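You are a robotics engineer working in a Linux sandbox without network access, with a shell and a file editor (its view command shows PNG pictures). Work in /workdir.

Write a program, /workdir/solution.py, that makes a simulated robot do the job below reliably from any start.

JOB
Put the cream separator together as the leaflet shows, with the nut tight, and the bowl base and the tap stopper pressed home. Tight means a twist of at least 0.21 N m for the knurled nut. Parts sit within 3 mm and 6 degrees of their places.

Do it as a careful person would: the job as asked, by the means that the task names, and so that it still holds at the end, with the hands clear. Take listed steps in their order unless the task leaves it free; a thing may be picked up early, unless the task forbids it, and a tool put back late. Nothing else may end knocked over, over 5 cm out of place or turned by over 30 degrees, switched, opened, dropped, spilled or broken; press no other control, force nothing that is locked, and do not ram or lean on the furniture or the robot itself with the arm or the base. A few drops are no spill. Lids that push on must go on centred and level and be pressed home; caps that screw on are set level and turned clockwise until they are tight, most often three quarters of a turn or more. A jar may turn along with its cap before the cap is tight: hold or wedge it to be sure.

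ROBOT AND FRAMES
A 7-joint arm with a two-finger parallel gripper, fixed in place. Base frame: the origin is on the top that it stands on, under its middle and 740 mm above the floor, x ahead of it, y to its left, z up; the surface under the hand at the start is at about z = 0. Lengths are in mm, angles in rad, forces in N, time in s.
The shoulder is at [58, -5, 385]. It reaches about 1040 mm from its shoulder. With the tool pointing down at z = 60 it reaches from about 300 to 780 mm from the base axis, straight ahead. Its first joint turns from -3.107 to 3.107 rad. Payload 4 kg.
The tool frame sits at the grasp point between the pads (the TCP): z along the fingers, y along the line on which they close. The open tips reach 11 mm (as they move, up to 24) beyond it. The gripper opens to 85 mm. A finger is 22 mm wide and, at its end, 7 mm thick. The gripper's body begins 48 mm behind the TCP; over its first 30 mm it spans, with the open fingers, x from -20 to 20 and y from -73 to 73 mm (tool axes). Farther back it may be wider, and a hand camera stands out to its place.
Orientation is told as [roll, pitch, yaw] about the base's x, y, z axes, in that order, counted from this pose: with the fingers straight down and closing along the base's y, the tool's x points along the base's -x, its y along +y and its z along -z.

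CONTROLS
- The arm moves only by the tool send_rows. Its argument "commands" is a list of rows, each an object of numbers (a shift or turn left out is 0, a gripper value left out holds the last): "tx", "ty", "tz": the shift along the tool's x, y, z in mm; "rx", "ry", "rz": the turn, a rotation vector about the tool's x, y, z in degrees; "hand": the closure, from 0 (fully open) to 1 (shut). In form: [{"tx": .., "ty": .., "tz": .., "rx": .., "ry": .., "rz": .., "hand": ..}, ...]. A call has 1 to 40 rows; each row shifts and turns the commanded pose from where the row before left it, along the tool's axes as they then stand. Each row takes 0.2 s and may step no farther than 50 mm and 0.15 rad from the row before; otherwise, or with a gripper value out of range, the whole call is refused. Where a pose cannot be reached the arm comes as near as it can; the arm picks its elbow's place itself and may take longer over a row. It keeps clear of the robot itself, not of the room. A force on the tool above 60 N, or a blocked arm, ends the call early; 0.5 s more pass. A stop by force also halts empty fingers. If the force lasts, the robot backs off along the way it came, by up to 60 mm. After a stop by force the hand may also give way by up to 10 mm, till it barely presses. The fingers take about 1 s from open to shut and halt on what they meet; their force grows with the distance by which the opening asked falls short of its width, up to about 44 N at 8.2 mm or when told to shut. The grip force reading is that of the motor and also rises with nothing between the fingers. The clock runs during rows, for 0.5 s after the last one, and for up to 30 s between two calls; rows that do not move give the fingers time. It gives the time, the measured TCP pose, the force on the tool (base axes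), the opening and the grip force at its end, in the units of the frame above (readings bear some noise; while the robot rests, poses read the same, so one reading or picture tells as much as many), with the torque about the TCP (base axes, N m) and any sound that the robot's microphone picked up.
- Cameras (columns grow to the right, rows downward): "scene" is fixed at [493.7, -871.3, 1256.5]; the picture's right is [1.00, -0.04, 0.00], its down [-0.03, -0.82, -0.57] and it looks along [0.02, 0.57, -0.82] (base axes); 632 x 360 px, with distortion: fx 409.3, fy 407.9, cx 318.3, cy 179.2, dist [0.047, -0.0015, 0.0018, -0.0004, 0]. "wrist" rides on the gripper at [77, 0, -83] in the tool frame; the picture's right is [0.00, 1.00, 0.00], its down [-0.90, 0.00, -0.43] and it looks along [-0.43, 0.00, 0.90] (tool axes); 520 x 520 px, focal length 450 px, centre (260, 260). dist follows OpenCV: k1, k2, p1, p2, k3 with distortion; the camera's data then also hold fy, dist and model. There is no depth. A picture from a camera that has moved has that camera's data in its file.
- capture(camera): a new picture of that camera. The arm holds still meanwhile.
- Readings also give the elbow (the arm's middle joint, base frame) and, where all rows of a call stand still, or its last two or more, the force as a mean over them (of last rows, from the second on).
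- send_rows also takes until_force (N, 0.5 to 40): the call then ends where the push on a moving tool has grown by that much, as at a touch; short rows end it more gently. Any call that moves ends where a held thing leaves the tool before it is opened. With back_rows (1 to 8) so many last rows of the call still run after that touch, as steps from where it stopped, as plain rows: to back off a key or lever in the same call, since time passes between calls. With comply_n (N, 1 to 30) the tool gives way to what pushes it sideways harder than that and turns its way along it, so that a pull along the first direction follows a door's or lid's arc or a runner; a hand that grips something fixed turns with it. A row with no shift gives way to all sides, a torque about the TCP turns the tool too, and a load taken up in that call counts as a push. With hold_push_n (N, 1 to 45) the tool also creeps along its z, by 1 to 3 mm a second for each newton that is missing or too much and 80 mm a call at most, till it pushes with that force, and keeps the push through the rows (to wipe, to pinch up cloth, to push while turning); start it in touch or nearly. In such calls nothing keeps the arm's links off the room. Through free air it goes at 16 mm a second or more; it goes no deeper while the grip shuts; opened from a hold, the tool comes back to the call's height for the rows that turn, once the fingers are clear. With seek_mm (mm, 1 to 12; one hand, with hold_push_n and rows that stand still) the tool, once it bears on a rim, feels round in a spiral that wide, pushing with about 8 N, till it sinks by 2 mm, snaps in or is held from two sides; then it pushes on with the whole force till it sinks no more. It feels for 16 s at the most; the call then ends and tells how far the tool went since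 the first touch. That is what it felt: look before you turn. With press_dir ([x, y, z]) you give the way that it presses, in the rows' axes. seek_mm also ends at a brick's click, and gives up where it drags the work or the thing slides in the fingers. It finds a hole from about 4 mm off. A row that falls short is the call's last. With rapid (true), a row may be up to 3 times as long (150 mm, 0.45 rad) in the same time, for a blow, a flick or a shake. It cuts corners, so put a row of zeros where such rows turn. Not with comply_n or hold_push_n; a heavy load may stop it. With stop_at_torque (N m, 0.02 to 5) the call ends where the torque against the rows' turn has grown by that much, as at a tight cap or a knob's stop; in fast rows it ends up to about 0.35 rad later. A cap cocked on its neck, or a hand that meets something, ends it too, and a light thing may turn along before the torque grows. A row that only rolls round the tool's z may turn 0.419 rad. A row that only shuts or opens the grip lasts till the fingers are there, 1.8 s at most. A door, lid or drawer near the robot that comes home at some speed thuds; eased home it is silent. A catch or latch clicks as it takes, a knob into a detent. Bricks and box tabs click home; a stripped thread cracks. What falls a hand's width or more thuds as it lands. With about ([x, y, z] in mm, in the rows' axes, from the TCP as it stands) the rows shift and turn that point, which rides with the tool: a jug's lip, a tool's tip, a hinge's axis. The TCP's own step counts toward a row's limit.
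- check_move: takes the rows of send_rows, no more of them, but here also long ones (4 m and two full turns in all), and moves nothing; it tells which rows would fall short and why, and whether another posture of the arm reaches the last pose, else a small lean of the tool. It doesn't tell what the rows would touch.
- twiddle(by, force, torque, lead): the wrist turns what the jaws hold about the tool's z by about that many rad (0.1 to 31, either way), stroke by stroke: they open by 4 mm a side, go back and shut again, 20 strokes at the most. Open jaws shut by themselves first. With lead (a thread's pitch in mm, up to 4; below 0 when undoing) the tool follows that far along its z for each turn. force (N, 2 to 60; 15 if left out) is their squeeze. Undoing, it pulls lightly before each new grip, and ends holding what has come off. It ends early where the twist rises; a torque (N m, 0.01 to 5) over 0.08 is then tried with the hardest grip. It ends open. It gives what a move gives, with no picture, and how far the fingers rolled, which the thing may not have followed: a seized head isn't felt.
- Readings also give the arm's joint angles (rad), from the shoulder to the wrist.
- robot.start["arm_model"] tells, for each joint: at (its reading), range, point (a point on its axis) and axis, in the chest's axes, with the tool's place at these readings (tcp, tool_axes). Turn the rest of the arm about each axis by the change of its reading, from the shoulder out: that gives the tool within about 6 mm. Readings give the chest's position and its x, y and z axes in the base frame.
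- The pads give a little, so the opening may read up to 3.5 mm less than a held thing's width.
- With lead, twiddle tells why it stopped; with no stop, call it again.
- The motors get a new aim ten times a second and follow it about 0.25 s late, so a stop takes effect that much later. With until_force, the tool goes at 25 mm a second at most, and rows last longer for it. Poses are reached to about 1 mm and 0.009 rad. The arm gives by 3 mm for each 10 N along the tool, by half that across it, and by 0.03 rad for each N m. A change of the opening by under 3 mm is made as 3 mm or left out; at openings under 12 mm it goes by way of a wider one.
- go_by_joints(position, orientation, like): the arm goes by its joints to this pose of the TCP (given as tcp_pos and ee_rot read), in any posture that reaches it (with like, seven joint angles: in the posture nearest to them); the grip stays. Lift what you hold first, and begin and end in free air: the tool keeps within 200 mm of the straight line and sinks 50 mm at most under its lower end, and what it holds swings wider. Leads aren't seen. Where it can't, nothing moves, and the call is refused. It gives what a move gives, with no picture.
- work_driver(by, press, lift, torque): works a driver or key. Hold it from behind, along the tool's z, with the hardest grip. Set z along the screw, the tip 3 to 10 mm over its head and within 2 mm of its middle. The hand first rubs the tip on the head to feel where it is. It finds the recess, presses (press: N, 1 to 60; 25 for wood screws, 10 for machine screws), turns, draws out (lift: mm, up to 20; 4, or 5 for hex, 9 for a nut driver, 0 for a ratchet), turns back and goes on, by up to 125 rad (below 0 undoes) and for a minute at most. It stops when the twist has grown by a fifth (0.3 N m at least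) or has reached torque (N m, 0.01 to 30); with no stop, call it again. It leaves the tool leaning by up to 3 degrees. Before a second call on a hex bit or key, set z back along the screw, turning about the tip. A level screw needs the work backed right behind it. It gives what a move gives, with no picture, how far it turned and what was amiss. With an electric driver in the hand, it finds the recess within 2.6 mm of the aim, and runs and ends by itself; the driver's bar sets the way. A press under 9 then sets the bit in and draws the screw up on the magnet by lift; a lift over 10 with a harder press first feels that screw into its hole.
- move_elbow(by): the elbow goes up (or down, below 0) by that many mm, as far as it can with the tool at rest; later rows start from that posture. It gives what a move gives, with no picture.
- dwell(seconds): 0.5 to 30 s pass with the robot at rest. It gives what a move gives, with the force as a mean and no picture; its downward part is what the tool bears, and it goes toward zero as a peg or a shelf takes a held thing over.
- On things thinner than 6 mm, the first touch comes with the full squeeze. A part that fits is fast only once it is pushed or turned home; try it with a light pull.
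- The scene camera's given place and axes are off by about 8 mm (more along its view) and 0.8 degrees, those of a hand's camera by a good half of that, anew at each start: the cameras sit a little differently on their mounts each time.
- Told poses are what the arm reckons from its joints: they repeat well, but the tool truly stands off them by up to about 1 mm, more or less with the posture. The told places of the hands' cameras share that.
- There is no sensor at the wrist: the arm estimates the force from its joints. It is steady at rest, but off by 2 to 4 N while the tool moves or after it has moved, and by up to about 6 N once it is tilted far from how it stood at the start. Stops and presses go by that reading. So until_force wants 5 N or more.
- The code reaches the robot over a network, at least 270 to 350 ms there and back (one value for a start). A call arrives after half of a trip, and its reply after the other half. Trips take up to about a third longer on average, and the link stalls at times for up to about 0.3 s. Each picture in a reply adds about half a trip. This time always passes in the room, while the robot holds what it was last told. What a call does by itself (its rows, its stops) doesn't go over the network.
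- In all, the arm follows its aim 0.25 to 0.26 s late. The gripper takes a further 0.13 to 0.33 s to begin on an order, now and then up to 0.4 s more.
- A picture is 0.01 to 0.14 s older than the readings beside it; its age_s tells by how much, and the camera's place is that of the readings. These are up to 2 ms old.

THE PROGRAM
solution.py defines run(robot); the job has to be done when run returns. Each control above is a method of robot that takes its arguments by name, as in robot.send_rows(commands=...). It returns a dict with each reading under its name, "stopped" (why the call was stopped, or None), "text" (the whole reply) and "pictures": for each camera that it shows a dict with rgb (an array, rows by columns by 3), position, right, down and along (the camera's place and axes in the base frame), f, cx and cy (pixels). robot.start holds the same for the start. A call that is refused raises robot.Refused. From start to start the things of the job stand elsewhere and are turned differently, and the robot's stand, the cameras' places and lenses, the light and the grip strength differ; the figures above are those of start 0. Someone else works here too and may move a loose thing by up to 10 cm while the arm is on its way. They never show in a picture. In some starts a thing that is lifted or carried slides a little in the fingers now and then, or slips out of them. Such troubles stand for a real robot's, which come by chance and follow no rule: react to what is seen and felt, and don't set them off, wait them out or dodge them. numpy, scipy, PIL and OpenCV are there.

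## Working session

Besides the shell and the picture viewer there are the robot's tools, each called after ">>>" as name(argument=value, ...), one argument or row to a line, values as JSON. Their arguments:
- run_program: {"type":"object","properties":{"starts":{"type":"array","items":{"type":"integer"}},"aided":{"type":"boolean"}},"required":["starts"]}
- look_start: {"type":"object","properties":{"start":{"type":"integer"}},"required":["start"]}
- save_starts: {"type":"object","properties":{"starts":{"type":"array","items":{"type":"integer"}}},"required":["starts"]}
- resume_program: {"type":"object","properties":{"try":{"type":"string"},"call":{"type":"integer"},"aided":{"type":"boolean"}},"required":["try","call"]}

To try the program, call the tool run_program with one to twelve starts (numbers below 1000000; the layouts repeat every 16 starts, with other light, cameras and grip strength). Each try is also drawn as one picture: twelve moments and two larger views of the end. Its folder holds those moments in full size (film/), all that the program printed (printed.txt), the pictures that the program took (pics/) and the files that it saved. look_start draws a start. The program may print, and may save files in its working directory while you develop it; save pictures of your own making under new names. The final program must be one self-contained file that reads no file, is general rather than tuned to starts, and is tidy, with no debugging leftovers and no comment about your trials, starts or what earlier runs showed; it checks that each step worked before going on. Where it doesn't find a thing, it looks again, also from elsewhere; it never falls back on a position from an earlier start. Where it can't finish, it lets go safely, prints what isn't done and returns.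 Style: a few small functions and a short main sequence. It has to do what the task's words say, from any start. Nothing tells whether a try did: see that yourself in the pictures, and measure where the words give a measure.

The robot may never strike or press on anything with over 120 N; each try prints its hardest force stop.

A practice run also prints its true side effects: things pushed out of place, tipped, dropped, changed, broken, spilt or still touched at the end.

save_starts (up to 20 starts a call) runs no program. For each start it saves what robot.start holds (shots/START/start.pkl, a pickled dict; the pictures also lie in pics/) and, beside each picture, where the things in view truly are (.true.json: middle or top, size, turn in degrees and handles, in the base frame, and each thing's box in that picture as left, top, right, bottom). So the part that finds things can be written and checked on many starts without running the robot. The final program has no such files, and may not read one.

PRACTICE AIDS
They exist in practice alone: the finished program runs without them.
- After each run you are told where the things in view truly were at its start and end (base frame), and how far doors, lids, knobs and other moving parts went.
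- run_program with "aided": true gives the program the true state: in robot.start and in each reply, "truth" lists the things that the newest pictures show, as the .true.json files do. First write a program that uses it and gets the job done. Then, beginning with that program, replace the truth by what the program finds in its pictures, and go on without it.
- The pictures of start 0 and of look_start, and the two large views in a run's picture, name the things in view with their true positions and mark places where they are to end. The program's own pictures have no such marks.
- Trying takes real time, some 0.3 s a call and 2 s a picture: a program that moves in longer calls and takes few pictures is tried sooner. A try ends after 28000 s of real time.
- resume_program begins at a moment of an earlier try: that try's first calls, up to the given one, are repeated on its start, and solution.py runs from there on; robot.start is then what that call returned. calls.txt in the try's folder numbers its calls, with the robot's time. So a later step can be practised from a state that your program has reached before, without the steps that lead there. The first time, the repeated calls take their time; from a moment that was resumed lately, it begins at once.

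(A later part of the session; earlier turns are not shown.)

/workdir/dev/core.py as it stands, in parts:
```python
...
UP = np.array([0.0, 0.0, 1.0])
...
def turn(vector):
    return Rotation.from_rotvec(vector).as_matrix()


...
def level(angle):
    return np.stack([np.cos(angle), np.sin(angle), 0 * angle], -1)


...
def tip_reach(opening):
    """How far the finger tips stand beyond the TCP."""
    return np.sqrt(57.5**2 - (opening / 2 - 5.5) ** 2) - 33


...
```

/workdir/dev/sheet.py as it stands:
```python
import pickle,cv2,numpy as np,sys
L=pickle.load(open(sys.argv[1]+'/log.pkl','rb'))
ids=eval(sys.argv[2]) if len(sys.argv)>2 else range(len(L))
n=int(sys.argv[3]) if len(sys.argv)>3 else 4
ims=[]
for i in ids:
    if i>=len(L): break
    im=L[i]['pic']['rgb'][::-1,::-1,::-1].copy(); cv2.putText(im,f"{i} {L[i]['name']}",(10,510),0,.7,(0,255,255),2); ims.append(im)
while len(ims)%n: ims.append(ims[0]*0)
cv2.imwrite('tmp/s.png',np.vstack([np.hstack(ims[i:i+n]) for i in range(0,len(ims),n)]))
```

View /workdir/tmp/s.png

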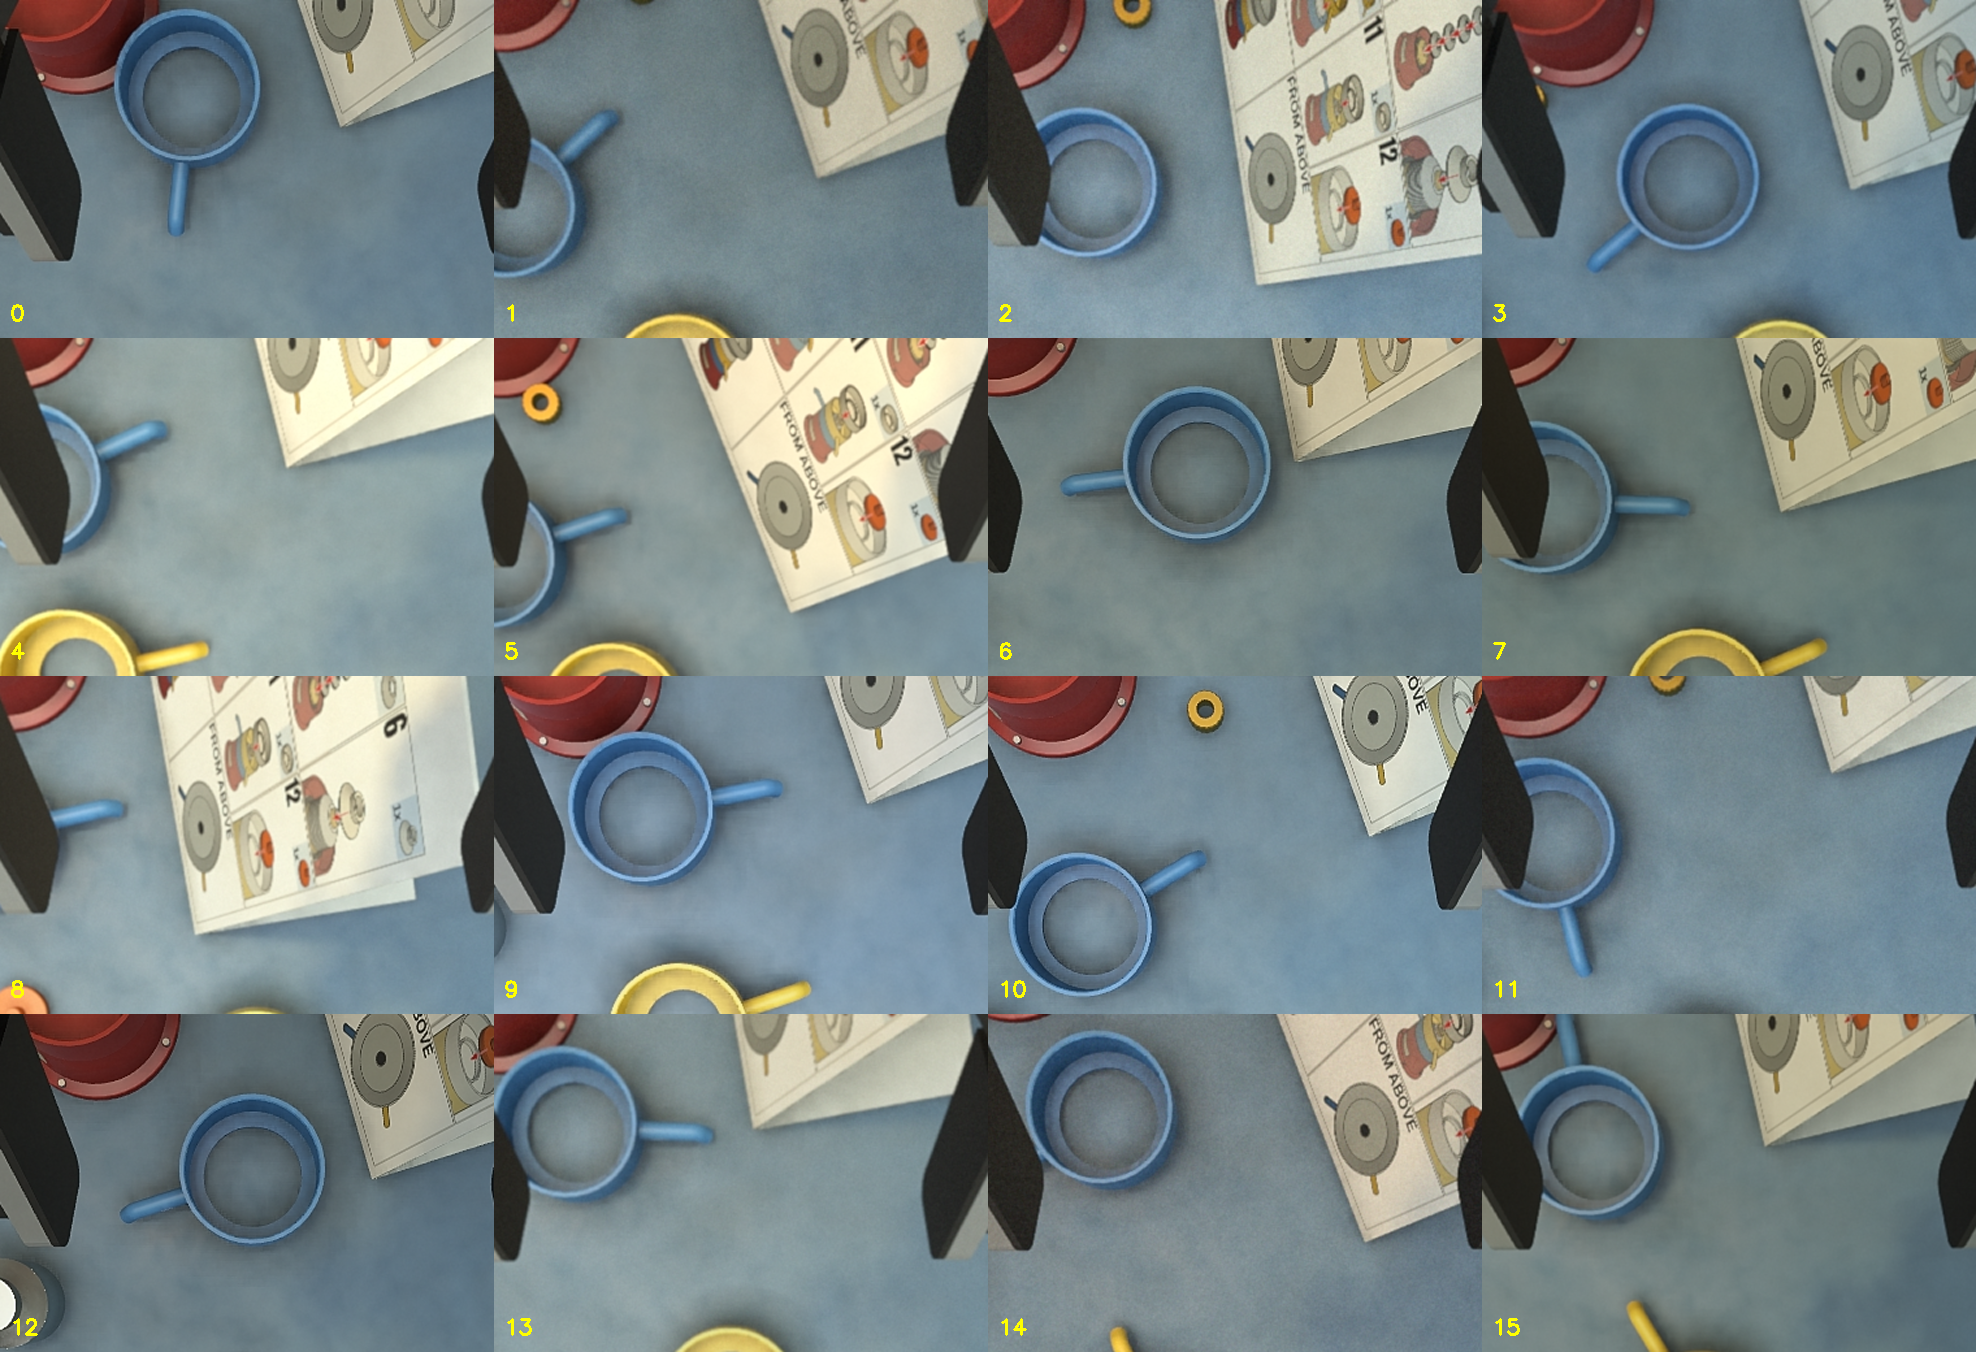

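```bash
cd /workdir; cat > tmp/a.py <<'E'
import pickle,numpy as np
for s in range(16):
    S=pickle.load(open(f'shots/{s}/start.pkl','rb'))
    print(s,S['tcp_pos'],S['ee_rot'],S['joint angles'])
print([ (j['range']) for j in S['arm_model']['joints']] if 'joints' in S['arm_model'] else S['arm_model'])
for r in ('014','016','020','022'):
    L=pickle.load(open(f'runs/{r}_start0/log.pkl','rb'))
    print(r,[(i,l['name'],l['r']['gripper_width']) for i,l in enumerate(L)])
E
python3 tmp/a.py | cut -c1-1500; python3 dev/sheet.py runs/020_start0 "range(16)" 4
```

```text
0 [450.0, 94.8, 369.9] [0.0, -0.002, 0.0] [-0.438, 0.405, -0.951, 1.655, 0.344, 1.258, 2.56]
1 [419.5, -214.8, 291.0] [0.0, 0.0, 0.002] [-0.244, 0.394, 0.407, 1.789, -0.182, 0.995, -2.416]
2 [492.3, 253.2, 310.5] [0.0, 0.0, 0.0] [0.26, 0.578, -0.442, 1.443, 0.255, 1.178, 2.405]
3 [469.9, 12.2, 375.5] [0.0, -0.002, 0.0] [-0.792, 0.846, -1.656, 1.611, 0.843, 1.607, 2.276]
4 [472.3, -293.6, 314.0] [0.0, 0.002, 0.0] [-0.445, 0.546, 0.288, 1.435, -0.159, 1.185, -2.388]
5 [329.8, -309.3, 272.2] [0.0, 0.0, 0.002] [-0.803, 0.393, 0.073, 1.836, -0.035, 0.915, -2.248]
6 [415.5, -272.9, 305.7] [0.0, -0.002, 0.0] [-0.471, 0.428, 0.269, 1.663, -0.127, 1.066, -2.363]
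7 [333.5, -392.0, 277.9] [0.0, 0.0, 0.002] [-0.922, 0.518, 0.065, 1.597, -0.037, 1.028, -2.143]
8 [452.3, 300.9, 361.5] [0.0, 0.0, 0.002] [0.541, 0.485, -0.178, 1.374, 0.087, 1.292, 2.421]
9 [291.9, -355.8, 372.1] [-0.002, 0.0, 0.0] [-0.949, 0.307, 0.063, 1.602, -0.019, 1.232, -2.126]
10 [502.4, 143.5, 369.2] [0.0, 0.0, 0.0] [-0.208, 0.538, -0.852, 1.449, 0.407, 1.339, 2.475]
11 [311.5, -279.0, 295.4] [0.0, 0.0, 0.0] [-0.784, 0.288, 0.072, 1.906, -0.026, 0.949, -2.272]
12 [444.5, 312.4, 352.4] [0.0, 0.0, 0.002] [0.564, 0.496, -0.187, 1.389, 0.093, 1.265, 2.388]
13 [528.6, -125.0, 272.1] [0.0, 0.0, 0.002] [0.202, 0.621, 0.752, 1.597, -0.461, 1.11, -2.475]
14 [292.3, -458.1, 317.9] [-0.002, 0.0, 0.0] [-0.993, 0.552, 0.183, 1.4, -0.101, 1.197, -1.955]
15 [543.3, 23.4, 284.0] [0.002, -0.003, 0.003] [-0.534, 0.759, -1.035, 1.545, 0.679, 1.229, 2.532]
{'at': [-0.5339, 0.75835, -1.03481, 1.54392, 0.67823, 1.22906, 2.53195], 'range': [[-3.05433, 3.05433], [-2.19911, 2.19911], [-3.05433, 3.05433], [0.03491, 2.53073], [-3.05433, 3.05433], [-2.04204, 2.04204], [-3.05433, 3.05433]], 'point': [[60.0, 0.0, -128.3], [57.3, -4.6, 0.0], [178.6, -83.8, 152.8], [301.3, -152.6, 309.3], [460.5, -34.8, 243.9], [542.3, 22.7, 208.8], [542.7, 23.1, 41.3]], 'axis': [[0.0, 0.0, 1.0], [0.5089, 0.8608, 0.0], [-0.592, 0.35, -0.726], [-0.2773, 0.7573, 0.5913], [-0.7723, -0.5418, 0.3317], [-0.5745, 0.8185, -0.0009], [-0.0034, -0.0013, 1.0]], 'slides': [False, False, False, False, False, False, False], 'tcp': [543.2, 23.3, -100.7], 'tool_axes': [[-1.0, -0.0023, -0.0034], [-0.0024, 1.0, 0.0013], [0.0034, 0.0013, -1.0]]}
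014 [(0, 'sealing ring gripped', 5.2), (1, 'sealing ring held', 5.2), (2, 'sealing ring placed', 16.1), (3, 'milk distributor gripped', 20.6), (4, 'milk distributor held', 20.6), (5, 'milk distributor placed', 27.6), (6, 'bowl disc gripped', 58.1), (7, 'bowl disc held', 58.1), (8, 'bowl disc placed', 67.9), (9, 'bowl disc gripped', 58.1), (10, 'bowl disc held', 58.1), (11, 'bowl disc placed', 67.9), (12, 'bowl disc gripped', 58.1), (13, 'bowl disc held', 58.1), (14, 'bowl disc placed', 67.9), (15, 'bowl disc gripped', 58.1), (16, 'bowl disc held', 58.1), (17, 'bowl disc placed', 67.9), (18, 'bowl disc gripped', 58.1), (19, 'bowl disc held', 58.1), (20, 'bowl disc placed', 67.9), (21, 'bowl disc gripped', 58.1), (22, 'bowl disc held', 58.1), (23, 'bowl disc placed', 67.9), (24, 'bowl disc gripped', 58.1), (25, 'bowl disc held', 58.1), (26, 'bowl disc placed', 67.9), (27, 'top disc gripped', 58.1), (28, 'top disc held', 58.1), (29, 'top disc placed', 67.9), (30, 'bowl hood gripped', 42.0), (31, 'bowl hood held', 42.0), (32, 'bowl hood placed', 52.5)]
016 [(0, 'sealing ring gripped', 5.9), (1, 'held', 5.9), (2, 'above', 5.9), (3, 'down', 5.9), (4, 'open', 15.7), (5, 'placed', 16.1), (6, 'milk distributor gripped', 20.6), (7, 'milk distributor held', 20.6), (8, 'milk distributor placed', 27.6), (9, 'bowl disc gripped', 58.1), (10, 'bowl disc held', 58.1), (11, 'bowl disc placed', 67.9), (12, 'bowl disc gripped', 58.1), (13, 'bowl disc held', 58.1), (14, 'bowl disc placed', 67.9), (15, 'bowl disc gripped', 58.1), (16, 'bowl disc held', 58.1), (17, 'bowl disc placed', 67.9), (18, 'bowl disc gripped', 58.1), (19, 'bowl disc held', 58.1), (20, 'bowl disc placed', 67.9), (21, 'bowl disc gripped', 58.1), (22, 'bowl disc held', 58.1), (23, 'bowl disc placed', 67.9), (24, 'bowl disc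 gripped', 58.1), (25, 'bowl disc held', 58.1), (26, 'bowl disc placed', 67.9), (27, 'bowl disc gripped', 58.1), (28, 'bowl disc held', 58.1), (29, 'bowl disc placed', 67.9), (30, 'top disc gripped', 58.1), (31, 'top disc held', 58.1), (32, 'top disc placed', 67.9), (33, 'x', 67.9), (34, 'bowl hood gripped', 42.0), (35, 'bowl hood held', 42.0), (36, 'bowl hood placed', 52.5), (37, 'nut gripped', 29.7), (38, 'nut held', 29.7), (39, 'nut placed', 38.5)]
020 [(0, 'milk spout gripped', 4.5), (1, 'milk spout held', 4.5), (2, 'milk spout placed', 14.0), (3, 'cream spout gripped', 5.6), (4, 'cream spout held', 5.6), (5, 'cream spout placed', 14.0), (6, 'float chamber gripped', 5.2), (7, 'float chamber held', 5.2), (8, 'float chamber placed', 14.0), (9, 'float gripped', 13.6), (10, 'float held', 13.6), (11, 'float placed', 22.0), (12, 'milk tank gripped', 5.2), (13, 'milk tank held', 5.2), (14, 'milk tank placed', 14.0)]
022 [(0, 'before', 38.1), (1, 'gripped', 21.7), (2, 'held', 21.7), (3, 'in', 21.7), (4, 'open', 36.4), (5, 'away', 36.4), (6, 'pressed', 0.0), (7, 'pressed', 0.0), (8, 'pressed', 0.0), (9, 'pressed', 0.0)]
```

View /workdir/tmp/s.png

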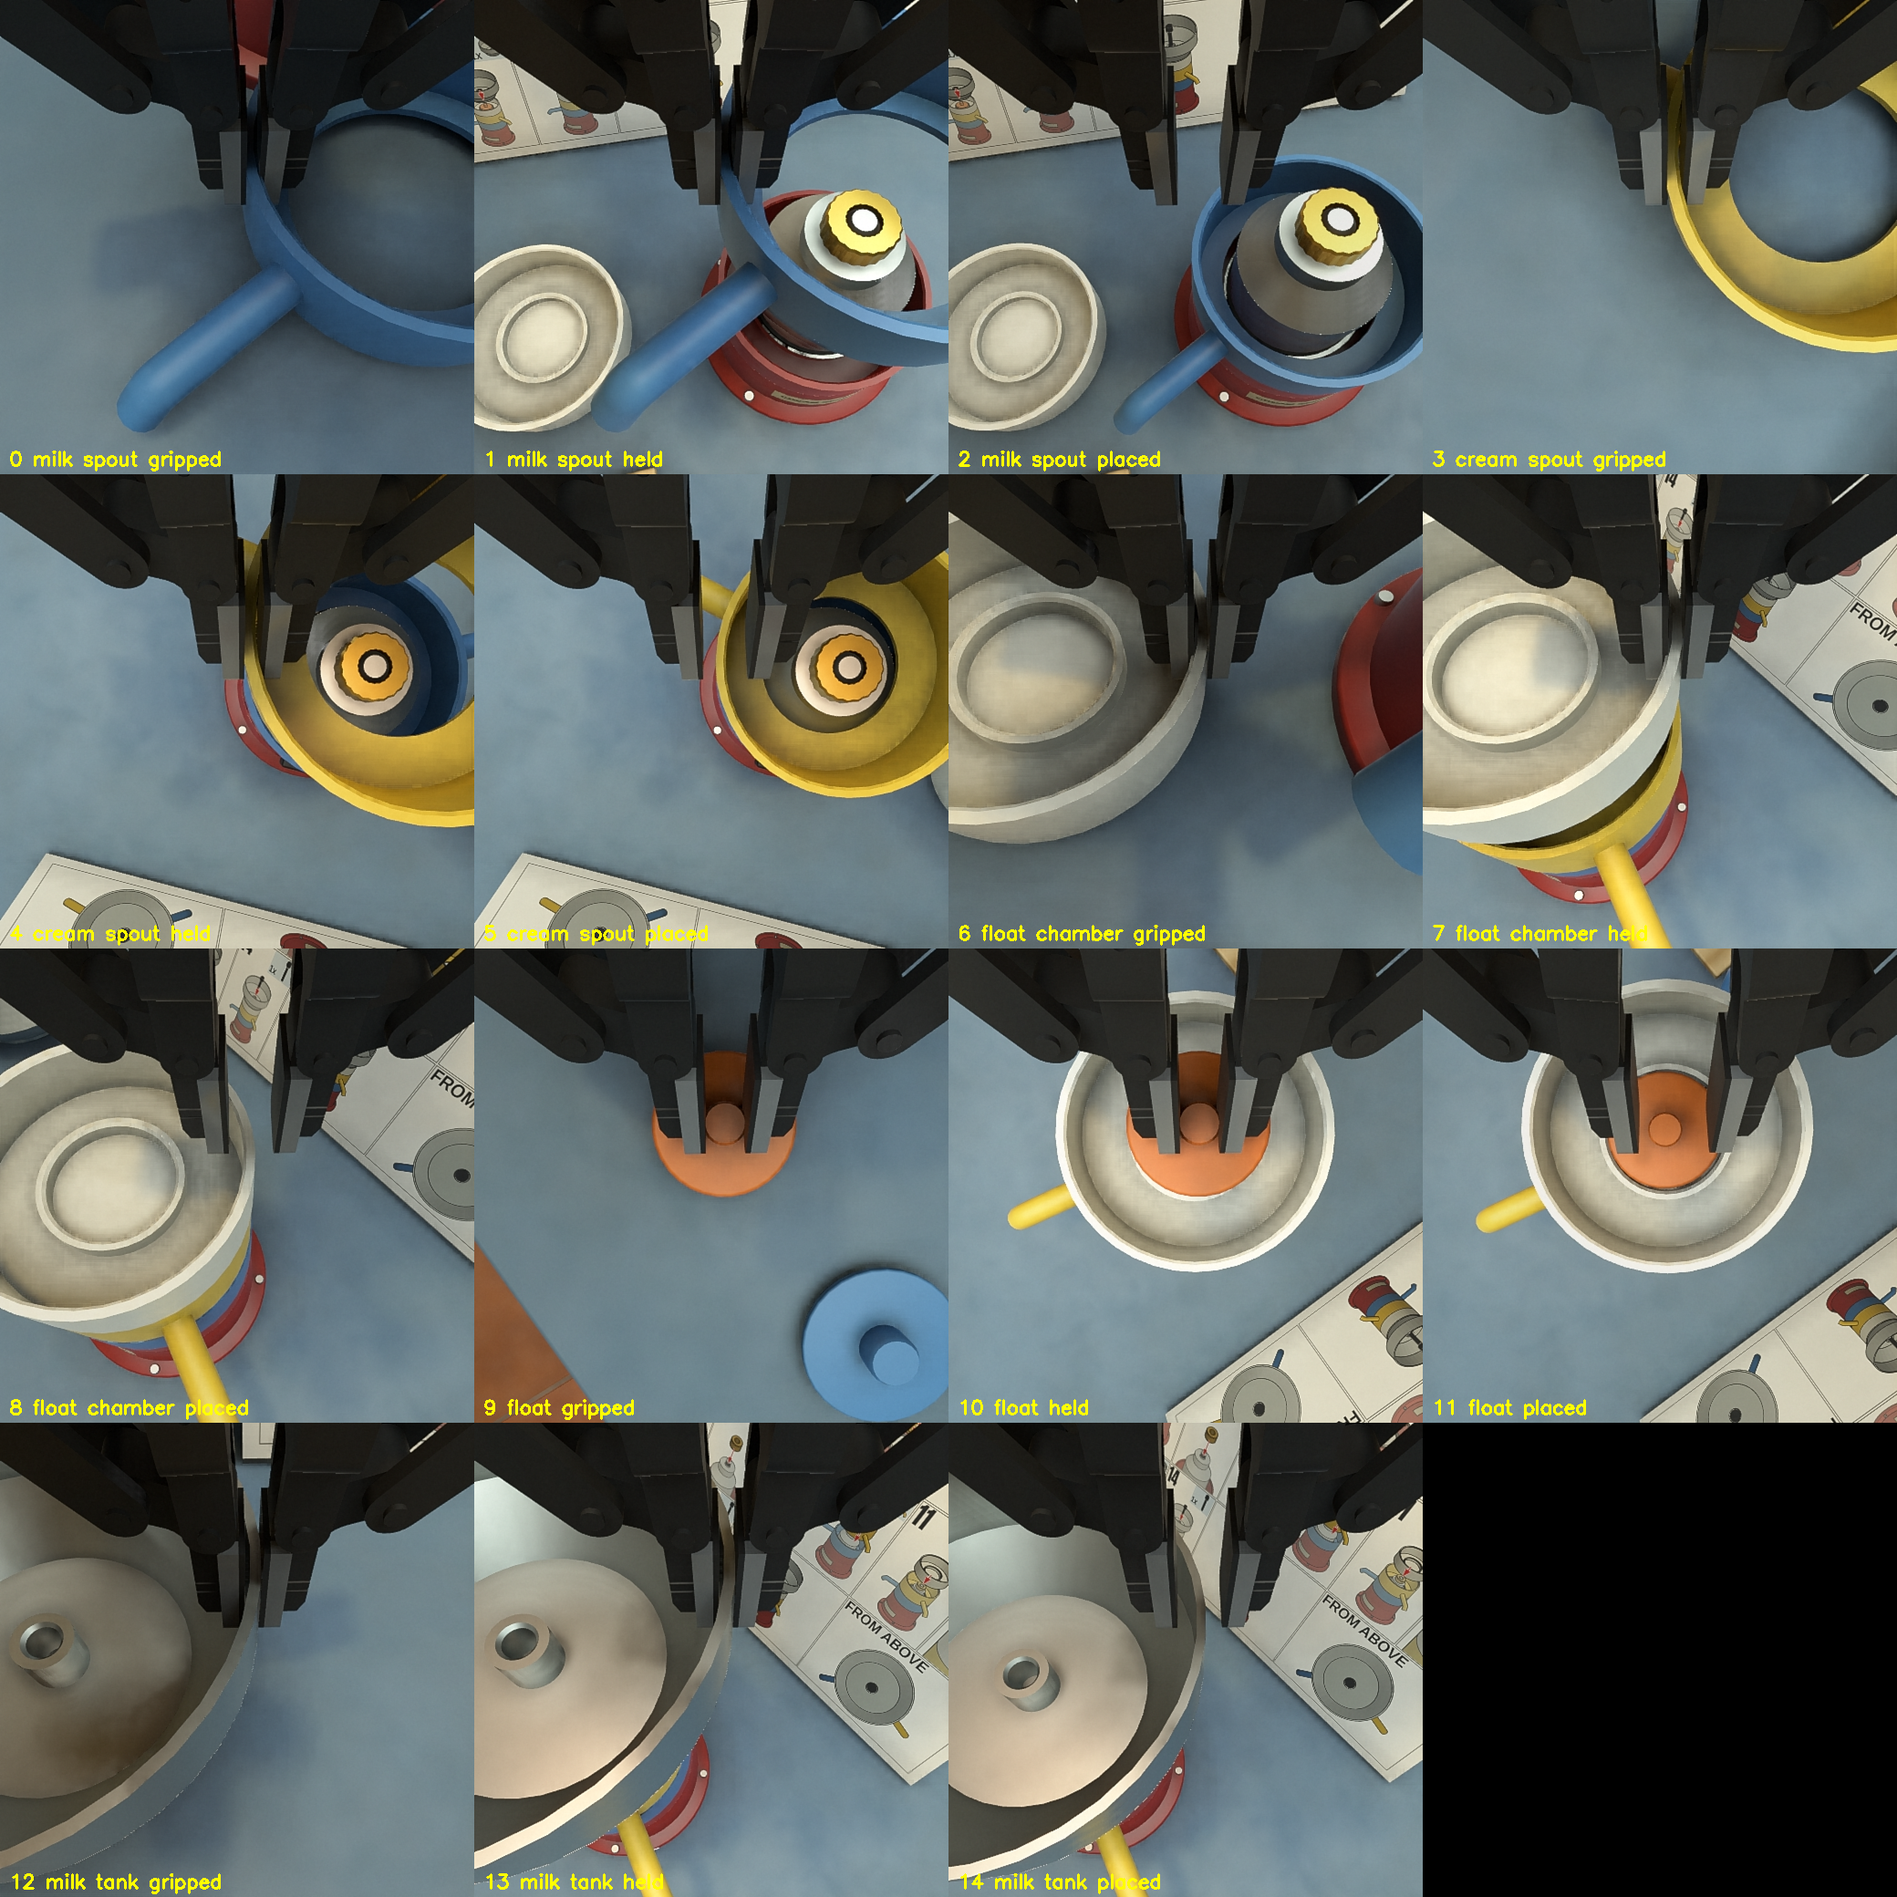

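```bash
cd /workdir; cat > dev/vis.py <<'E'
from core import *
# ---- outlines
OUTLINES = {
    "housing": [(3, 65), (5, 63), (5, 53), (14, 53), (14, 50), (53.5, 50), (53.5, 78), (57, 78), (60, 8), (70, 8), (70, 0)],
    "bowl base": [(4.75, 92), (7, 89), (7, 12), (28, 12), (30, 10), (30, 8), (39, 8), (39, 0)],
    "sealing ring": [(31, 0), (31, 4), (37, 4), (37, 0)],
    "milk distributor": [(7.25, 55), (9, 55), (9, 17.5), (30, 5.5), (30, 0)],
    "bowl disc": [(11.25, 14), (16, 14), (30, 2), (30, 0)],
    "top disc": [(11.25, 22), (16, 22), (16, 14), (30, 2), (30, 0)],
    "bowl hood": [(7.4, 68), (21, 68), (21, 56.5), (36, 42), (36, 0)],
    "knurled nut": [(7.25, 11), (14.3, 11), (14.3, 0)],
    "milk spout": [(41, 10), (53, 10), (53, 41.5), (57, 41.5), (57, 7)],
    "cream spout": [(33.5, 10.5), (53, 10.5), (53, 45), (57, 45), (57, 7)],
    "float chamber": [(0, 10), (26.5, 10), (26.5, 18), (29.5, 18), (29.5, 10), (53, 10), (53, 37), (57, 37), (57, 7)],
    "float": [(0, 23), (6.3, 23), (6.3, 11), (25, 11), (25, 0)],
    "milk tank": [(8, 28), (12, 28), (12, 10), (54, 10), (77, 38), (77, 73), (80, 73), (80, 38)],
}

def corners(xs, ys, zs):
    return np.stack(np.meshgrid(xs, ys, zs, indexing="ij"), -1).reshape(-1, 3).astype(float)

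def finger_blocks(opening):
    inner, tip = opening / 2, tip_reach(opening)
    pad = np.r_[corners([-12, 12], [inner - 1, inner + 10], [tip + 1]), corners([-12, 12], [inner - 1, inner + 16], [tip - 40])]
    link = np.r_[corners([-14, 16], [inner - 1, inner + 27], [tip - 36]), corners([-19, 19], [8, 73], [-55])]
    return [block * [1, side, 1] for block in (pad, link) for side in (1, -1)]

class View:
    def __init__(self, picture, point, axes, opening, mount):
        self.told = np.array(picture["position"], float), Rotation.from_matrix(np.column_stack([picture[k] for k in ("right", "down", "along")])).as_matrix()
        self.focal, self.middle = picture["f"], np.array([picture["cx"], picture["cy"]]) - 0.5
        self.remount(mount)
        self.rgb = cv2.GaussianBlur(picture["rgb"].astype(np.float32), (0, 0), 0.8)
        dx, dy = cv2.Sobel(self.rgb, -1, 1, 0) / 8, cv2.Sobel(self.rgb, -1, 0, 1) / 8
        self.edges = np.dstack([(dx * dx - dy * dy).sum(2), 2 * (dx * dy).sum(2), (dx * dx + dy * dy).sum(2)])
        self.clear = np.ones(self.rgb.shape[:2], np.float32)
        for block in finger_blocks(opening):
            cv2.fillConvexPoly(self.clear, cv2.convexHull(self.pixels(point + block @ axes.T).astype(np.int32)), 0)

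    def remount(self, mount):
        at, axes = self.told
        self.at, self.axes = at + axes @ mount[:3], axes @ turn(mount[3:] / 300)

    def pixels(self, points):
        local = (points - self.at) @ self.axes
        return local[..., :2] * self.focal / np.maximum(local[..., 2:], 5) + self.middle
E
cat > dev/off.py <<'E'
import pickle,sys,time
sys.path.insert(0,'/workdir/dev')
import numpy as np,cv2
from scipy.spatial.transform import Rotation
np.set_printoptions(precision=2,suppress=True,linewidth=200)
def load(d): return pickle.load(open(d+'/log.pkl','rb'))
def pose_of(l):
    r=l['r']; return np.array(r['tcp_pos'],float),Rotation.from_euler('xyz',r['ee_rot']).as_matrix()@np.diag([-1.,1,-1]),r['gripper_width']
def sheet(ims,n=4,name='tmp/s.png',flip=True):
    ims=[np.clip(i,0,255).astype(np.uint8)[...,::-1] for i in ims]
    if flip: ims=[i[::-1,::-1] for i in ims]
    while len(ims)%n: ims.append(ims[0]*0)
    cv2.imwrite(name,np.vstack([np.hstack(ims[i:i+n]) for i in range(0,len(ims),n)]))
E
cat > tmp/a.py <<'E'
import sys; sys.path.insert(0,'dev')
from off import *; from vis import *
m=np.array([3.95,3.73,-4.8,-8.6*.3,4.1*.3,14.2*.3])
ims=[]
for d,i in [('runs/020_start0',0),('runs/016_start0',7),('runs/016_start0',35),('runs/016_start0',10),('runs/016_start0',32),('data/s0',12)]:
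    l=load(d)[i]; v=View(l['pic'],*pose_of(l),m); im=(255*(v.rgb/255)**.6).astype(np.uint8)
    c,_=cv2.findContours((v.clear==0).astype(np.uint8),cv2.RETR_LIST,cv2.CHAIN_APPROX_NONE); cv2.drawContours(im,c,-1,(255,0,255),1); ims.append(im)
sheet(ims,3)
E
python3 tmp/a.py
```

```text
(no output)
```

View /workdir/tmp/s.png

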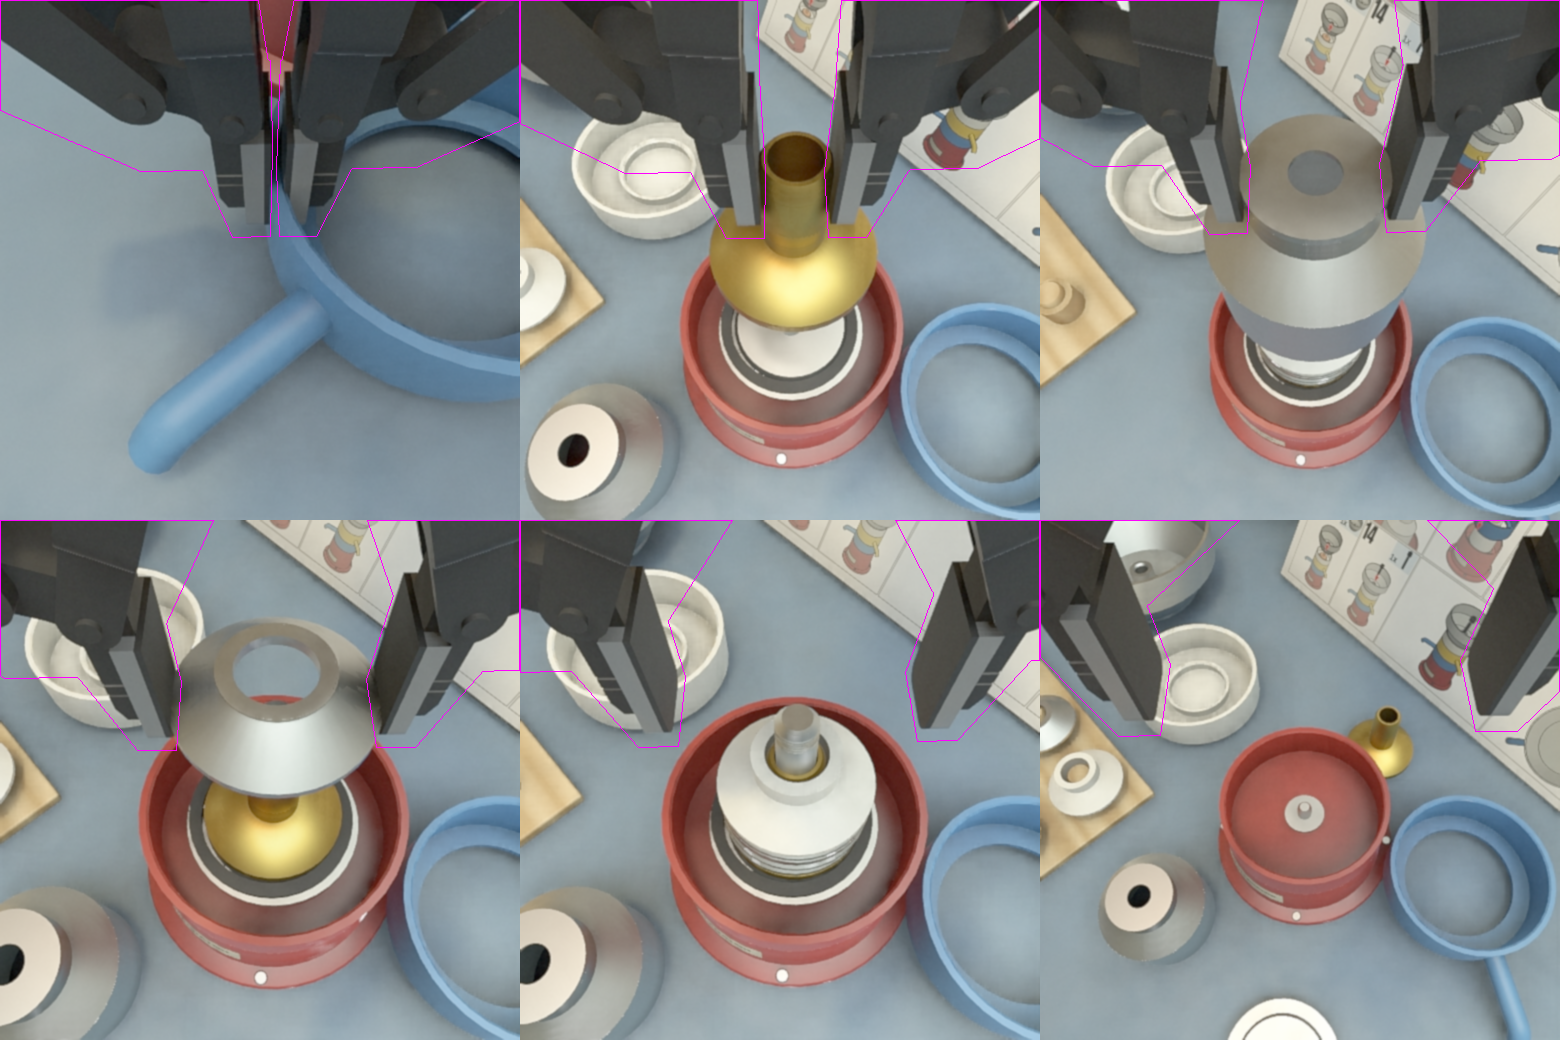

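```bash
cd /workdir; cat >> dev/vis.py <<'E'

    def sample(self, image, pixels):
        flat = pixels.reshape(-1, 2).astype(np.float32)
        padded = np.resize(flat, (len(flat) // 1000 + 1, 1000, 2))
        found = cv2.remap(image, padded, None, cv2.INTER_LINEAR)
        return found.reshape(-1, *image.shape[2:])[:len(flat)].reshape(*pixels.shape[:-1], *image.shape[2:])

    def trace(self, points, tangents):
        """Pixels of points on a line, and the line's normals there."""
        pixels = self.pixels(points)
        along = self.pixels(points + tangents) - pixels
        return pixels, along[..., ::-1] * [1, -1] / (np.linalg.norm(along, axis=-1, keepdims=True) + 1e-9)

    def contrast(self, pixels, normals):
        """Squared gradient across a line less that along it, and their sum."""
        a, b, total = np.moveaxis(self.sample(self.edges, pixels), -1, 0)
        x, y = np.moveaxis(normals, -1, 0)
        return a * (x * x - y * y) + 2 * b * x * y, total


def rims(outline, edges):
    rows = [(outline[i][0], outline[i][1], a) for i in edges for a in np.linspace(0, 2 * np.pi, int(20 + 1.5 * outline[i][0]), endpoint=False)]
    r, z, a = np.array(rows).T
    return level(a) * r[:, None] + UP * z[:, None], level(a + np.pi / 2), r, z

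def height(outline, r):
    rr, zz = np.array(outline, float).T
    return np.interp(r, rr, zz, left=-99, right=-99)

EDGES = {
    "housing": [3, 6, 7, 9],
    "bowl base": [0, 3, 6],
    "sealing ring": [1, 2],
    "milk distributor": [0, 1, 3],
    "bowl disc": [0, 1, 2],
    "top disc": [0, 1, 3],
    "bowl hood": [0, 1, 3],
    "knurled nut": [0, 1],
    "milk spout": [0, 2, 3],
    "cream spout": [0, 2, 3],
    "float chamber": [2, 3, 6, 7],
    "float": [1, 3],
    "milk tank": [0, 1, 3, 5, 6],
}
class Part:
    def __init__(self, name):
        self.name, self.outline = name, OUTLINES[name]
        self.points, self.tangents, self.r, self.z = rims(self.outline, EDGES[name])

    def shown(self, view, foot, axes):
        rays = (view.at - foot) @ axes - self.points
        rays /= np.linalg.norm(rays, axis=1, keepdims=True)
        path = self.points + np.arange(3, 100, 3)[:, None, None] * rays
        hidden = (path[..., 2] < height(self.outline, np.linalg.norm(path[..., :2], axis=-1)) - 0.5).any(0)
        return ~hidden & (view.sample(view.clear, view.pixels(foot + self.points @ axes.T)) > 0.99)

def support(part, views, feet, axes=np.eye(3), use=slice(None)):
    found, seen = 0, 0
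    for view in views:
        pixels, normals = view.trace(feet[:, None] + part.points[use] @ axes.T, part.tangents[use] @ axes.T)
        across, total = view.contrast(pixels, normals)
        clear = view.sample(view.clear, pixels)
        found = found + (clear * (across / (total + 12)).clip(0) ** 3).mean(1)
        seen = seen + clear.mean(1)
    return found / (seen + 0.15)

def match(part, view, foot, axes, reach):
    shown = part.shown(view, foot, axes)
    pixels, normals = view.trace(foot + part.points[shown] @ axes.T, part.tangents[shown] @ axes.T)
    steps = np.arange(-reach - 1, reach + 1.1, 0.5)
    across, total = view.contrast(pixels[:, None] + steps[:, None] * normals[:, None], normals[:, None])
    strength = np.sqrt(across.clip(0))
    peak = (strength >= np.roll(strength, 1, 1)) & (strength >= np.roll(strength, -1, 1)) & (abs(steps) <= reach)
    merit = peak * (across > 0.8 * total + 3) * strength / (strength + 5) / (1 + (steps / reach) ** 2)
    weights = across.clip(1e-6) ** 2 * (abs(steps - steps[merit.argmax(1), None]) < 1.1)
    found = pixels + normals * (weights @ steps / weights.sum(1))[:, None]
    good = merit.max(1, initial=0) > 0
    return part.points[shown][good], found[good], normals[good], shown.sum()

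def misses(views, matches, foot, axes):
    return np.concatenate([((view.pixels(foot + points @ axes.T) - found) * normals).sum(1) for view, (points, found, normals, _) in zip(views, matches)])

def solve(errors, spread):
    """Robust least squares over changes that are expected to stay within spread."""
    def residuals(x):
        e = errors(x * spread)
        return np.r_[np.sign(e) * np.sqrt(np.log1p((e / 0.6) ** 2)) * 0.5, x]
    return least_squares(residuals, 0 * spread, method="lm", max_nfev=200).x * spread

def fit(part, views, foot, axes=np.eye(3), spread=(5, 5, 0.3, 1e-4, 1e-4), reaches=(4, 2.5, 1.5)):
    spread = np.array(spread, float)
    def moved(x):
        return foot + x[:3], turn([x[3], x[4], 0]) @ axes
    x = 0 * spread
    for reach in reaches:
        matches = [match(part, view, *moved(x), reach) for view in views]
        x = solve(lambda x: misses(views, matches, *moved(x)), spread)
    e = misses(views, matches, *moved(x))
    return *moved(x), (abs(e) < 1).sum() / (sum(m[3] for m in matches) + 10)

def grid(middle, half, step):
    line = np.arange(-half, half + step / 2, step)
    return corners(line, line, [0]) + middle

def calibrate(views, foot, mount):
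    part = Part("housing"); used, matches = [], []
    for view in views:
        feet = grid(foot, 16, 2)
        if part.shown(view, foot, np.eye(3)).mean() < 0.6: continue
        at, axes, quality = fit(part, [view], feet[support(part, [view], feet).argmax()], spread=(5, 5, 5, .01, .01))
        if quality > 0.6:
            used.append(view); matches.append(match(part, view, at, axes, 1.5))
    def errors(x):
        for view in views: view.remount(x[3:])
        return misses(used, matches, foot + x[:3], np.eye(3))
    x = solve(errors, np.array([20, 20, 1.5, 5, 5, 5, 3, 3, 3.]))
    e = errors(x)
    return foot + x[:3], x[3:], len(used), np.median(abs(e))
E
cat > tmp/a.py <<'E'
import sys; sys.path.insert(0,'dev')
from off import *; from vis import *
out={}
for s in range(16):
    L=load(f'data/s{s}'); t=time.time()
    V=[View(l['pic'],*pose_of(l),np.zeros(6)) for l in L]
    v=V[12]; c=v.at+v.axes[:,2]*330; c[2]=0
    H=Part('housing'); feet=grid(c,45,3); sc=support(H,[v],feet); c=feet[sc.argmax()]
    f,m,n,e=calibrate(V,c,None)
    f2,m2,n2,e2=calibrate(V,f,None)
    f3,m3,n3,e3=calibrate(V[::2],f2,None)
    f4,m4,n4,e4=calibrate(V[1::2],f2,None)
    print(s,round(sc.max(),2),n,round(e,2),'|',f2,m2,n2,round(e2,2),'halves',f3-f4,m3-m4,round(time.time()-t,1)); out[s]=f2,m2
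pickle.dump(out,open('data/cal.pkl','wb'))
E
python3 tmp/a.py
```

```text
0 0.42 7 0.26 | [512.45  45.77   0.48] [ 3.68  3.4  -4.77 -3.09  1.6   4.47] 10 0.31 halves [-0.18 -0.11 -0.41] [-1.05 -1.48  0.48 -1.48  1.45 -1.67] 1.5
1 0.16 1 0.48 | [512.71  46.98  -0.06] [-3.27 -3.99  0.46  0.36  0.46  1.83] 10 0.35 halves [-0.27 -0.23 -1.51] [ 0.82 -1.2   1.18 -0.28 -0.95  0.8 ] 1.5Traceback (most recent call last):
  File "/workdir/tmp/a.py", line 9, in <module>
    f,m,n,e=calibrate(V,c,None)
            ~~~~~~~~~^^^^^^^^^^
  File "/workdir/dev/vis.py", line 162, in calibrate
    x = solve(errors, np.array([20, 20, 1.5, 5, 5, 5, 3, 3, 3.]))
  File "/workdir/dev/vis.py", line 134, in solve
    return least_squares(residuals, 0 * spread, method="lm", max_nfev=200).x * spread
           ~~~~~~~~~~~~~^^^^^^^^^^^^^^^^^^^^^^^^^^^^^^^^^^^^^^^^^^^^^^^^^^
    return func(*args, **kwargs)
    vector_fun = VectorFunction(
        fun_wrapped,
    ...<6 lines>...
        workers=workers
    )
    self._update_fun()
    ~~~~~~~~~~~~~~~~^^
    self.f = self.fun_wrapped(xp_copy(self.x))
             ~~~~~~~~~~~~~~~~^^^^^^^^^^^^^^^^^
    return np.atleast_1d(self.fun(x))
                         ~~~~~~~~^^^
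    return self.f(x, *self.args, **self.kwargs)
           ~~~~~~^^^^^^^^^^^^^^^^^^^^^^^^^^^^^^
  File "/workdir/dev/vis.py", line 132, in residuals
    e = errors(x * spread)
  File "/workdir/dev/vis.py", line 161, in errors
    return misses(used, matches, foot + x[:3], np.eye(3))
  File "/workdir/dev/vis.py", line 127, in misses
    return np.concatenate([((view.pixels(foot + points @ axes.T) - found) * normals).sum(1) for view, (points, found, normals, _) in zip(views, matches)])
           ~~~~~~~~~~~~~~^^^^^^^^^^^^^^^^^^^^^^^^^^^^^^^^^^^^^^^^^^^^^^^^^^^^^^^^^^^^^^^^^^^^^^^^^^^^^^^^^^^^^^^^^^^^^^^^^^^^^^^^^^^^^^^^^^^^^^^^^^^^^^^^^
ValueError: need at least one array to concatenate
```

```bash
cd /workdir; sed -i 's/feet=grid(c,45,3)/feet=grid(c,70,2)/' tmp/a.py; python3 tmp/a.py 2>&1 | tail -30 | cut -c1-200
```

```text
0 0.48 7 0.26 | [512.45  45.77   0.48] [ 3.68  3.4  -4.77 -3.09  1.6   4.47] 10 0.31 halves [-0.18 -0.11 -0.41] [-1.05 -1.48  0.48 -1.48  1.45 -1.67] 1.9
1 0.59 10 0.36 | [512.72  46.97  -0.05] [-3.29 -3.96  0.46  0.39  0.49  1.82] 10 0.35 halves [-0.27 -0.23 -1.51] [ 0.82 -1.2   1.19 -0.28 -0.94  0.79] 1.7
2 0.61 9 0.38 | [329.9  394.39   0.18] [ 2.63  2.67  3.94 -2.63  1.54  0.72] 9 0.38 halves [-0.09 -0.48 -0.42] [ 0.87 -0.56  0.41 -0.6  -1.22  3.06] 1.7
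3 0.47 4 0.27 | [512.74  45.96   0.16] [ 2.29 -0.3  -9.54 -1.27  1.68 -0.85] 10 0.34 halves [ 0.15  0.18 -0.51] [-1.07 -1.94  0.94 -1.71  1.47 -2.08] 1.6
4 0.64 10 0.37 | [512.72  45.95   0.36] [ 2.87  0.2  -1.25  1.28  0.72  0.88] 10 0.37 halves [-0.54 -0.21 -1.13] [ 1.38 -0.83  0.82 -0.29 -1.37  1.16] 1.6
5 0.62 11 0.37 | [513.16  46.43   0.48] [-3.43 -0.94 -1.53 -0.66 -0.93  3.84] 11 0.37 halves [ 0.05 -0.29 -0.61] [ 0.19 -0.53  0.3  -0.32 -0.2  -0.46] 1.7
6 0.64 10 0.29 | [513.31  45.93   0.43] [-2.27  0.99  3.42 -1.46 -1.05  0.03] 10 0.28 halves [ 0.16  0.21 -0.82] [-0.73 -1.28  0.65 -0.64  0.52 -1.09] 1.6
7 0.55 8 0.35 | [513.1   46.31   0.31] [ 3.86 -0.98  5.62 -1.75  0.42 -2.64] 10 0.32 halves [0.5  0.23 0.32] [-0.43 -0.21 -0.35 -0.38  0.62 -1.4 ] 1.6
8 0.62 11 0.4 | [512.37  45.6   -0.37] [ 0.67  0.78 -3.35 -0.24 -1.14  0.92] 11 0.4 halves [-0.59 -0.55 -1.77] [ 0.71 -1.33  1.18 -0.24 -0.73  1.04] 1.7
9 0.59 8 0.3 | [513.34  46.06  -0.17] [ 1.46  0.47 -4.47  0.15  1.44 -1.31] 10 0.33 halves [-0.04 -0.   -1.96] [-0.19 -2.62  1.97 -1.58  0.41 -1.36] 1.7
10 0.57 9 0.3 | [511.6   46.24   0.44] [-3.55  0.15 -3.6  -0.45 -1.62 -0.02] 10 0.31 halves [-0.06 -0.09 -1.84] [ 0.23 -1.66  1.93 -0.61 -0.17 -0.86] 1.7
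11 0.56 9 0.32 | [511.77  46.33   0.34] [ 0.05 -2.2  -0.58  2.87 -0.96  0.53] 10 0.32 halves [ 0.32  0.16 -0.35] [-0.82 -1.28  0.41 -0.92  0.73 -1.32] 1.7
12 0.59 10 0.28 | [512.47  47.1    0.72] [ 4.59  0.96 -0.44 -0.36 -0.02 -3.9 ] 10 0.27 halves [-0.15  0.49 -0.37] [-1.52 -1.29  0.69 -1.22  1.51 -2.17] 1.7
13 0.53 8 0.35 | [512.45  46.55   0.42] [-6.64  2.33 -7.36 -0.01  0.81  1.77] 11 0.4 halves [-0.13 -0.06 -0.4 ] [ 0.6  -0.16  0.03  0.13 -0.52  0.17] 2.0
14 0.66 11 0.32 | [477.77  10.79  -0.03] [-0.39  1.6  -0.11  0.9   1.94  1.15] 11 0.32 halves [ 0.33 -0.1  -0.17] [-0.22 -0.69 -0.2  -0.44  0.31 -0.46] 1.7
15 0.54 10 0.34 | [513.44  47.26  -0.02] [-0.88 -1.12 -5.3  -1.59  0.66  1.79] 11 0.34 halves [ 0.44  0.14 -0.26] [-1.04 -0.62  0.08 -0.17  0.97 -1.17] 1.7
```

```bash
cd /workdir; cat >> dev/off.py <<'E'
def truth_of(L,i=0):
    T={}
    for t in L[i]['truth']:
        c=np.array(t['centre'],float); c[2]=t['foot_top_z'][0]; y=np.radians(t['yaw'])
        if 'spout' in t['name']: c[:2]+=29*np.array([np.sin(y),-np.cos(y)])
        T.setdefault(t['name'],[]).append((c,y+np.pi/2))
    return T
E
cat > tmp/a.py <<'E'
import sys; sys.path.insert(0,'dev')
from off import *; from vis import *
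cal=pickle.load(open('data/cal.pkl','rb'))
PAINT={"housing":(35,50),"bowl base":(20,12),"sealing ring":(34,4),"milk distributor":(22,10),"bowl disc":(23,8),"top disc":(23,8),"bowl hood":(15,68),"knurled nut":(11,11),"milk spout":(55,41.5),"cream spout":(44,10.5),"float chamber":(41,10),"float":(17,11),"milk tank":(35,10),'table':(40,0)}
S={}
for s in range(16):
    L=load(f'data/s{s}'); H,m=cal[s]
    V=[View(l['pic'],*pose_of(l),m) for l in L[:12]]
    T=truth_of(L); T['housing']=[(H,0)]; T['table']=[(T['float'][0][0],0)]
    for n in T:
        for c,_ in T[n][:2]:
            r,z=PAINT[n]; P=c+level(np.arange(12)*np.pi/6)*r+UP*z
            for v in V:
                px=v.pixels(P)
                if v.sample(v.clear,px).min()<1: continue
                rgb=np.median(v.sample(v.rgb,px),0); hsv=cv2.cvtColor(np.float32(rgb[None,None]),cv2.COLOR_RGB2HSV)[0,0]
                S.setdefault(n,[]).append(np.r_[(hsv[0]+30)%360-30,hsv[1:],np.log(rgb[0]/rgb[1]),np.log(rgb[2]/rgb[1]),support(Part(n),[v],c[None])[0] if n!='table' else 0])
for n,a in S.items():
    a=np.array(a); print(f'{n:18s}',len(a),*[np.percentile(a[:,k],[3,50,97]) for k in range(6)])
E
python3 tmp/a.py 2>&1 | tail -30 | cut -c1-200
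```

```text
sealing ring       17 [36.33 40.89 56.81] [0.12 0.21 0.38] [44.06 54.47 68.91] [0.01 0.08 0.16] [-0.33 -0.17 -0.11] [0.59 0.71 0.76]
milk distributor   46 [39.85 42.02 46.07] [0.66 0.72 0.76] [101.33 122.74 161.21] [0.17 0.25 0.29] [-1.14 -1.03 -0.9 ] [0.69 0.75 0.8 ]
bowl disc          77 [40.25 50.07 85.41] [0.07 0.2  0.25] [ 98.16 119.16 163.18] [-0.04  0.04  0.08] [-0.24 -0.17 -0.07] [0.57 0.73 0.77]
top disc           68 [ 38.82  50.   102.12] [0.05 0.13 0.22] [182.3  217.82 253.79] [-0.03  0.02  0.07] [-0.21 -0.12 -0.05] [0.68 0.77 0.81]
bowl hood          21 [ 19.22  79.86 241.37] [0.   0.02 0.14] [208.65 254.48 254.84] [-0.02 -0.    0.04] [-0.12 -0.    0.01] [0.62 0.7  0.76]
milk spout         30 [198.56 205.57 209.13] [0.29 0.36 0.44] [148.34 184.43 220.09] [-0.34 -0.29 -0.21] [0.11 0.17 0.24] [0.67 0.74 0.78]
cream spout        30 [43.45 46.01 50.82] [0.51 0.58 0.66] [160.8  188.18 234.52] [0.08 0.14 0.18] [-0.9  -0.72 -0.6 ] [0.76 0.81 0.83]
float chamber      77 [ 38.79  52.39 125.32] [0.05 0.13 0.23] [151.01 187.23 236.48] [-0.05  0.02  0.08] [-0.22 -0.12 -0.04] [0.69 0.75 0.78]
float              27 [22.64 24.03 27.63] [0.5  0.62 0.68] [206.65 238.   254.76] [0.32 0.46 0.53] [-0.61 -0.49 -0.36] [0.58 0.65 0.69]
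milk tank          60 [ 39.26  56.39 160.71] [0.02 0.11 0.25] [109.   151.11 251.73] [-0.06  0.01  0.08] [-0.21 -0.11 -0.01] [0.35 0.68 0.78]
housing            48 [ 4.16 10.2  13.53] [0.33 0.46 0.59] [133.2  162.12 201.89] [0.37 0.47 0.67] [-0.26 -0.15 -0.04] [0.66 0.73 0.77]
table              25 [165.26 195.46 204.89] [0.12 0.2  0.29] [122.65 147.27 183.37] [-0.23 -0.16 -0.12] [-0.03  0.05  0.11] [0. 0. 0.]
```

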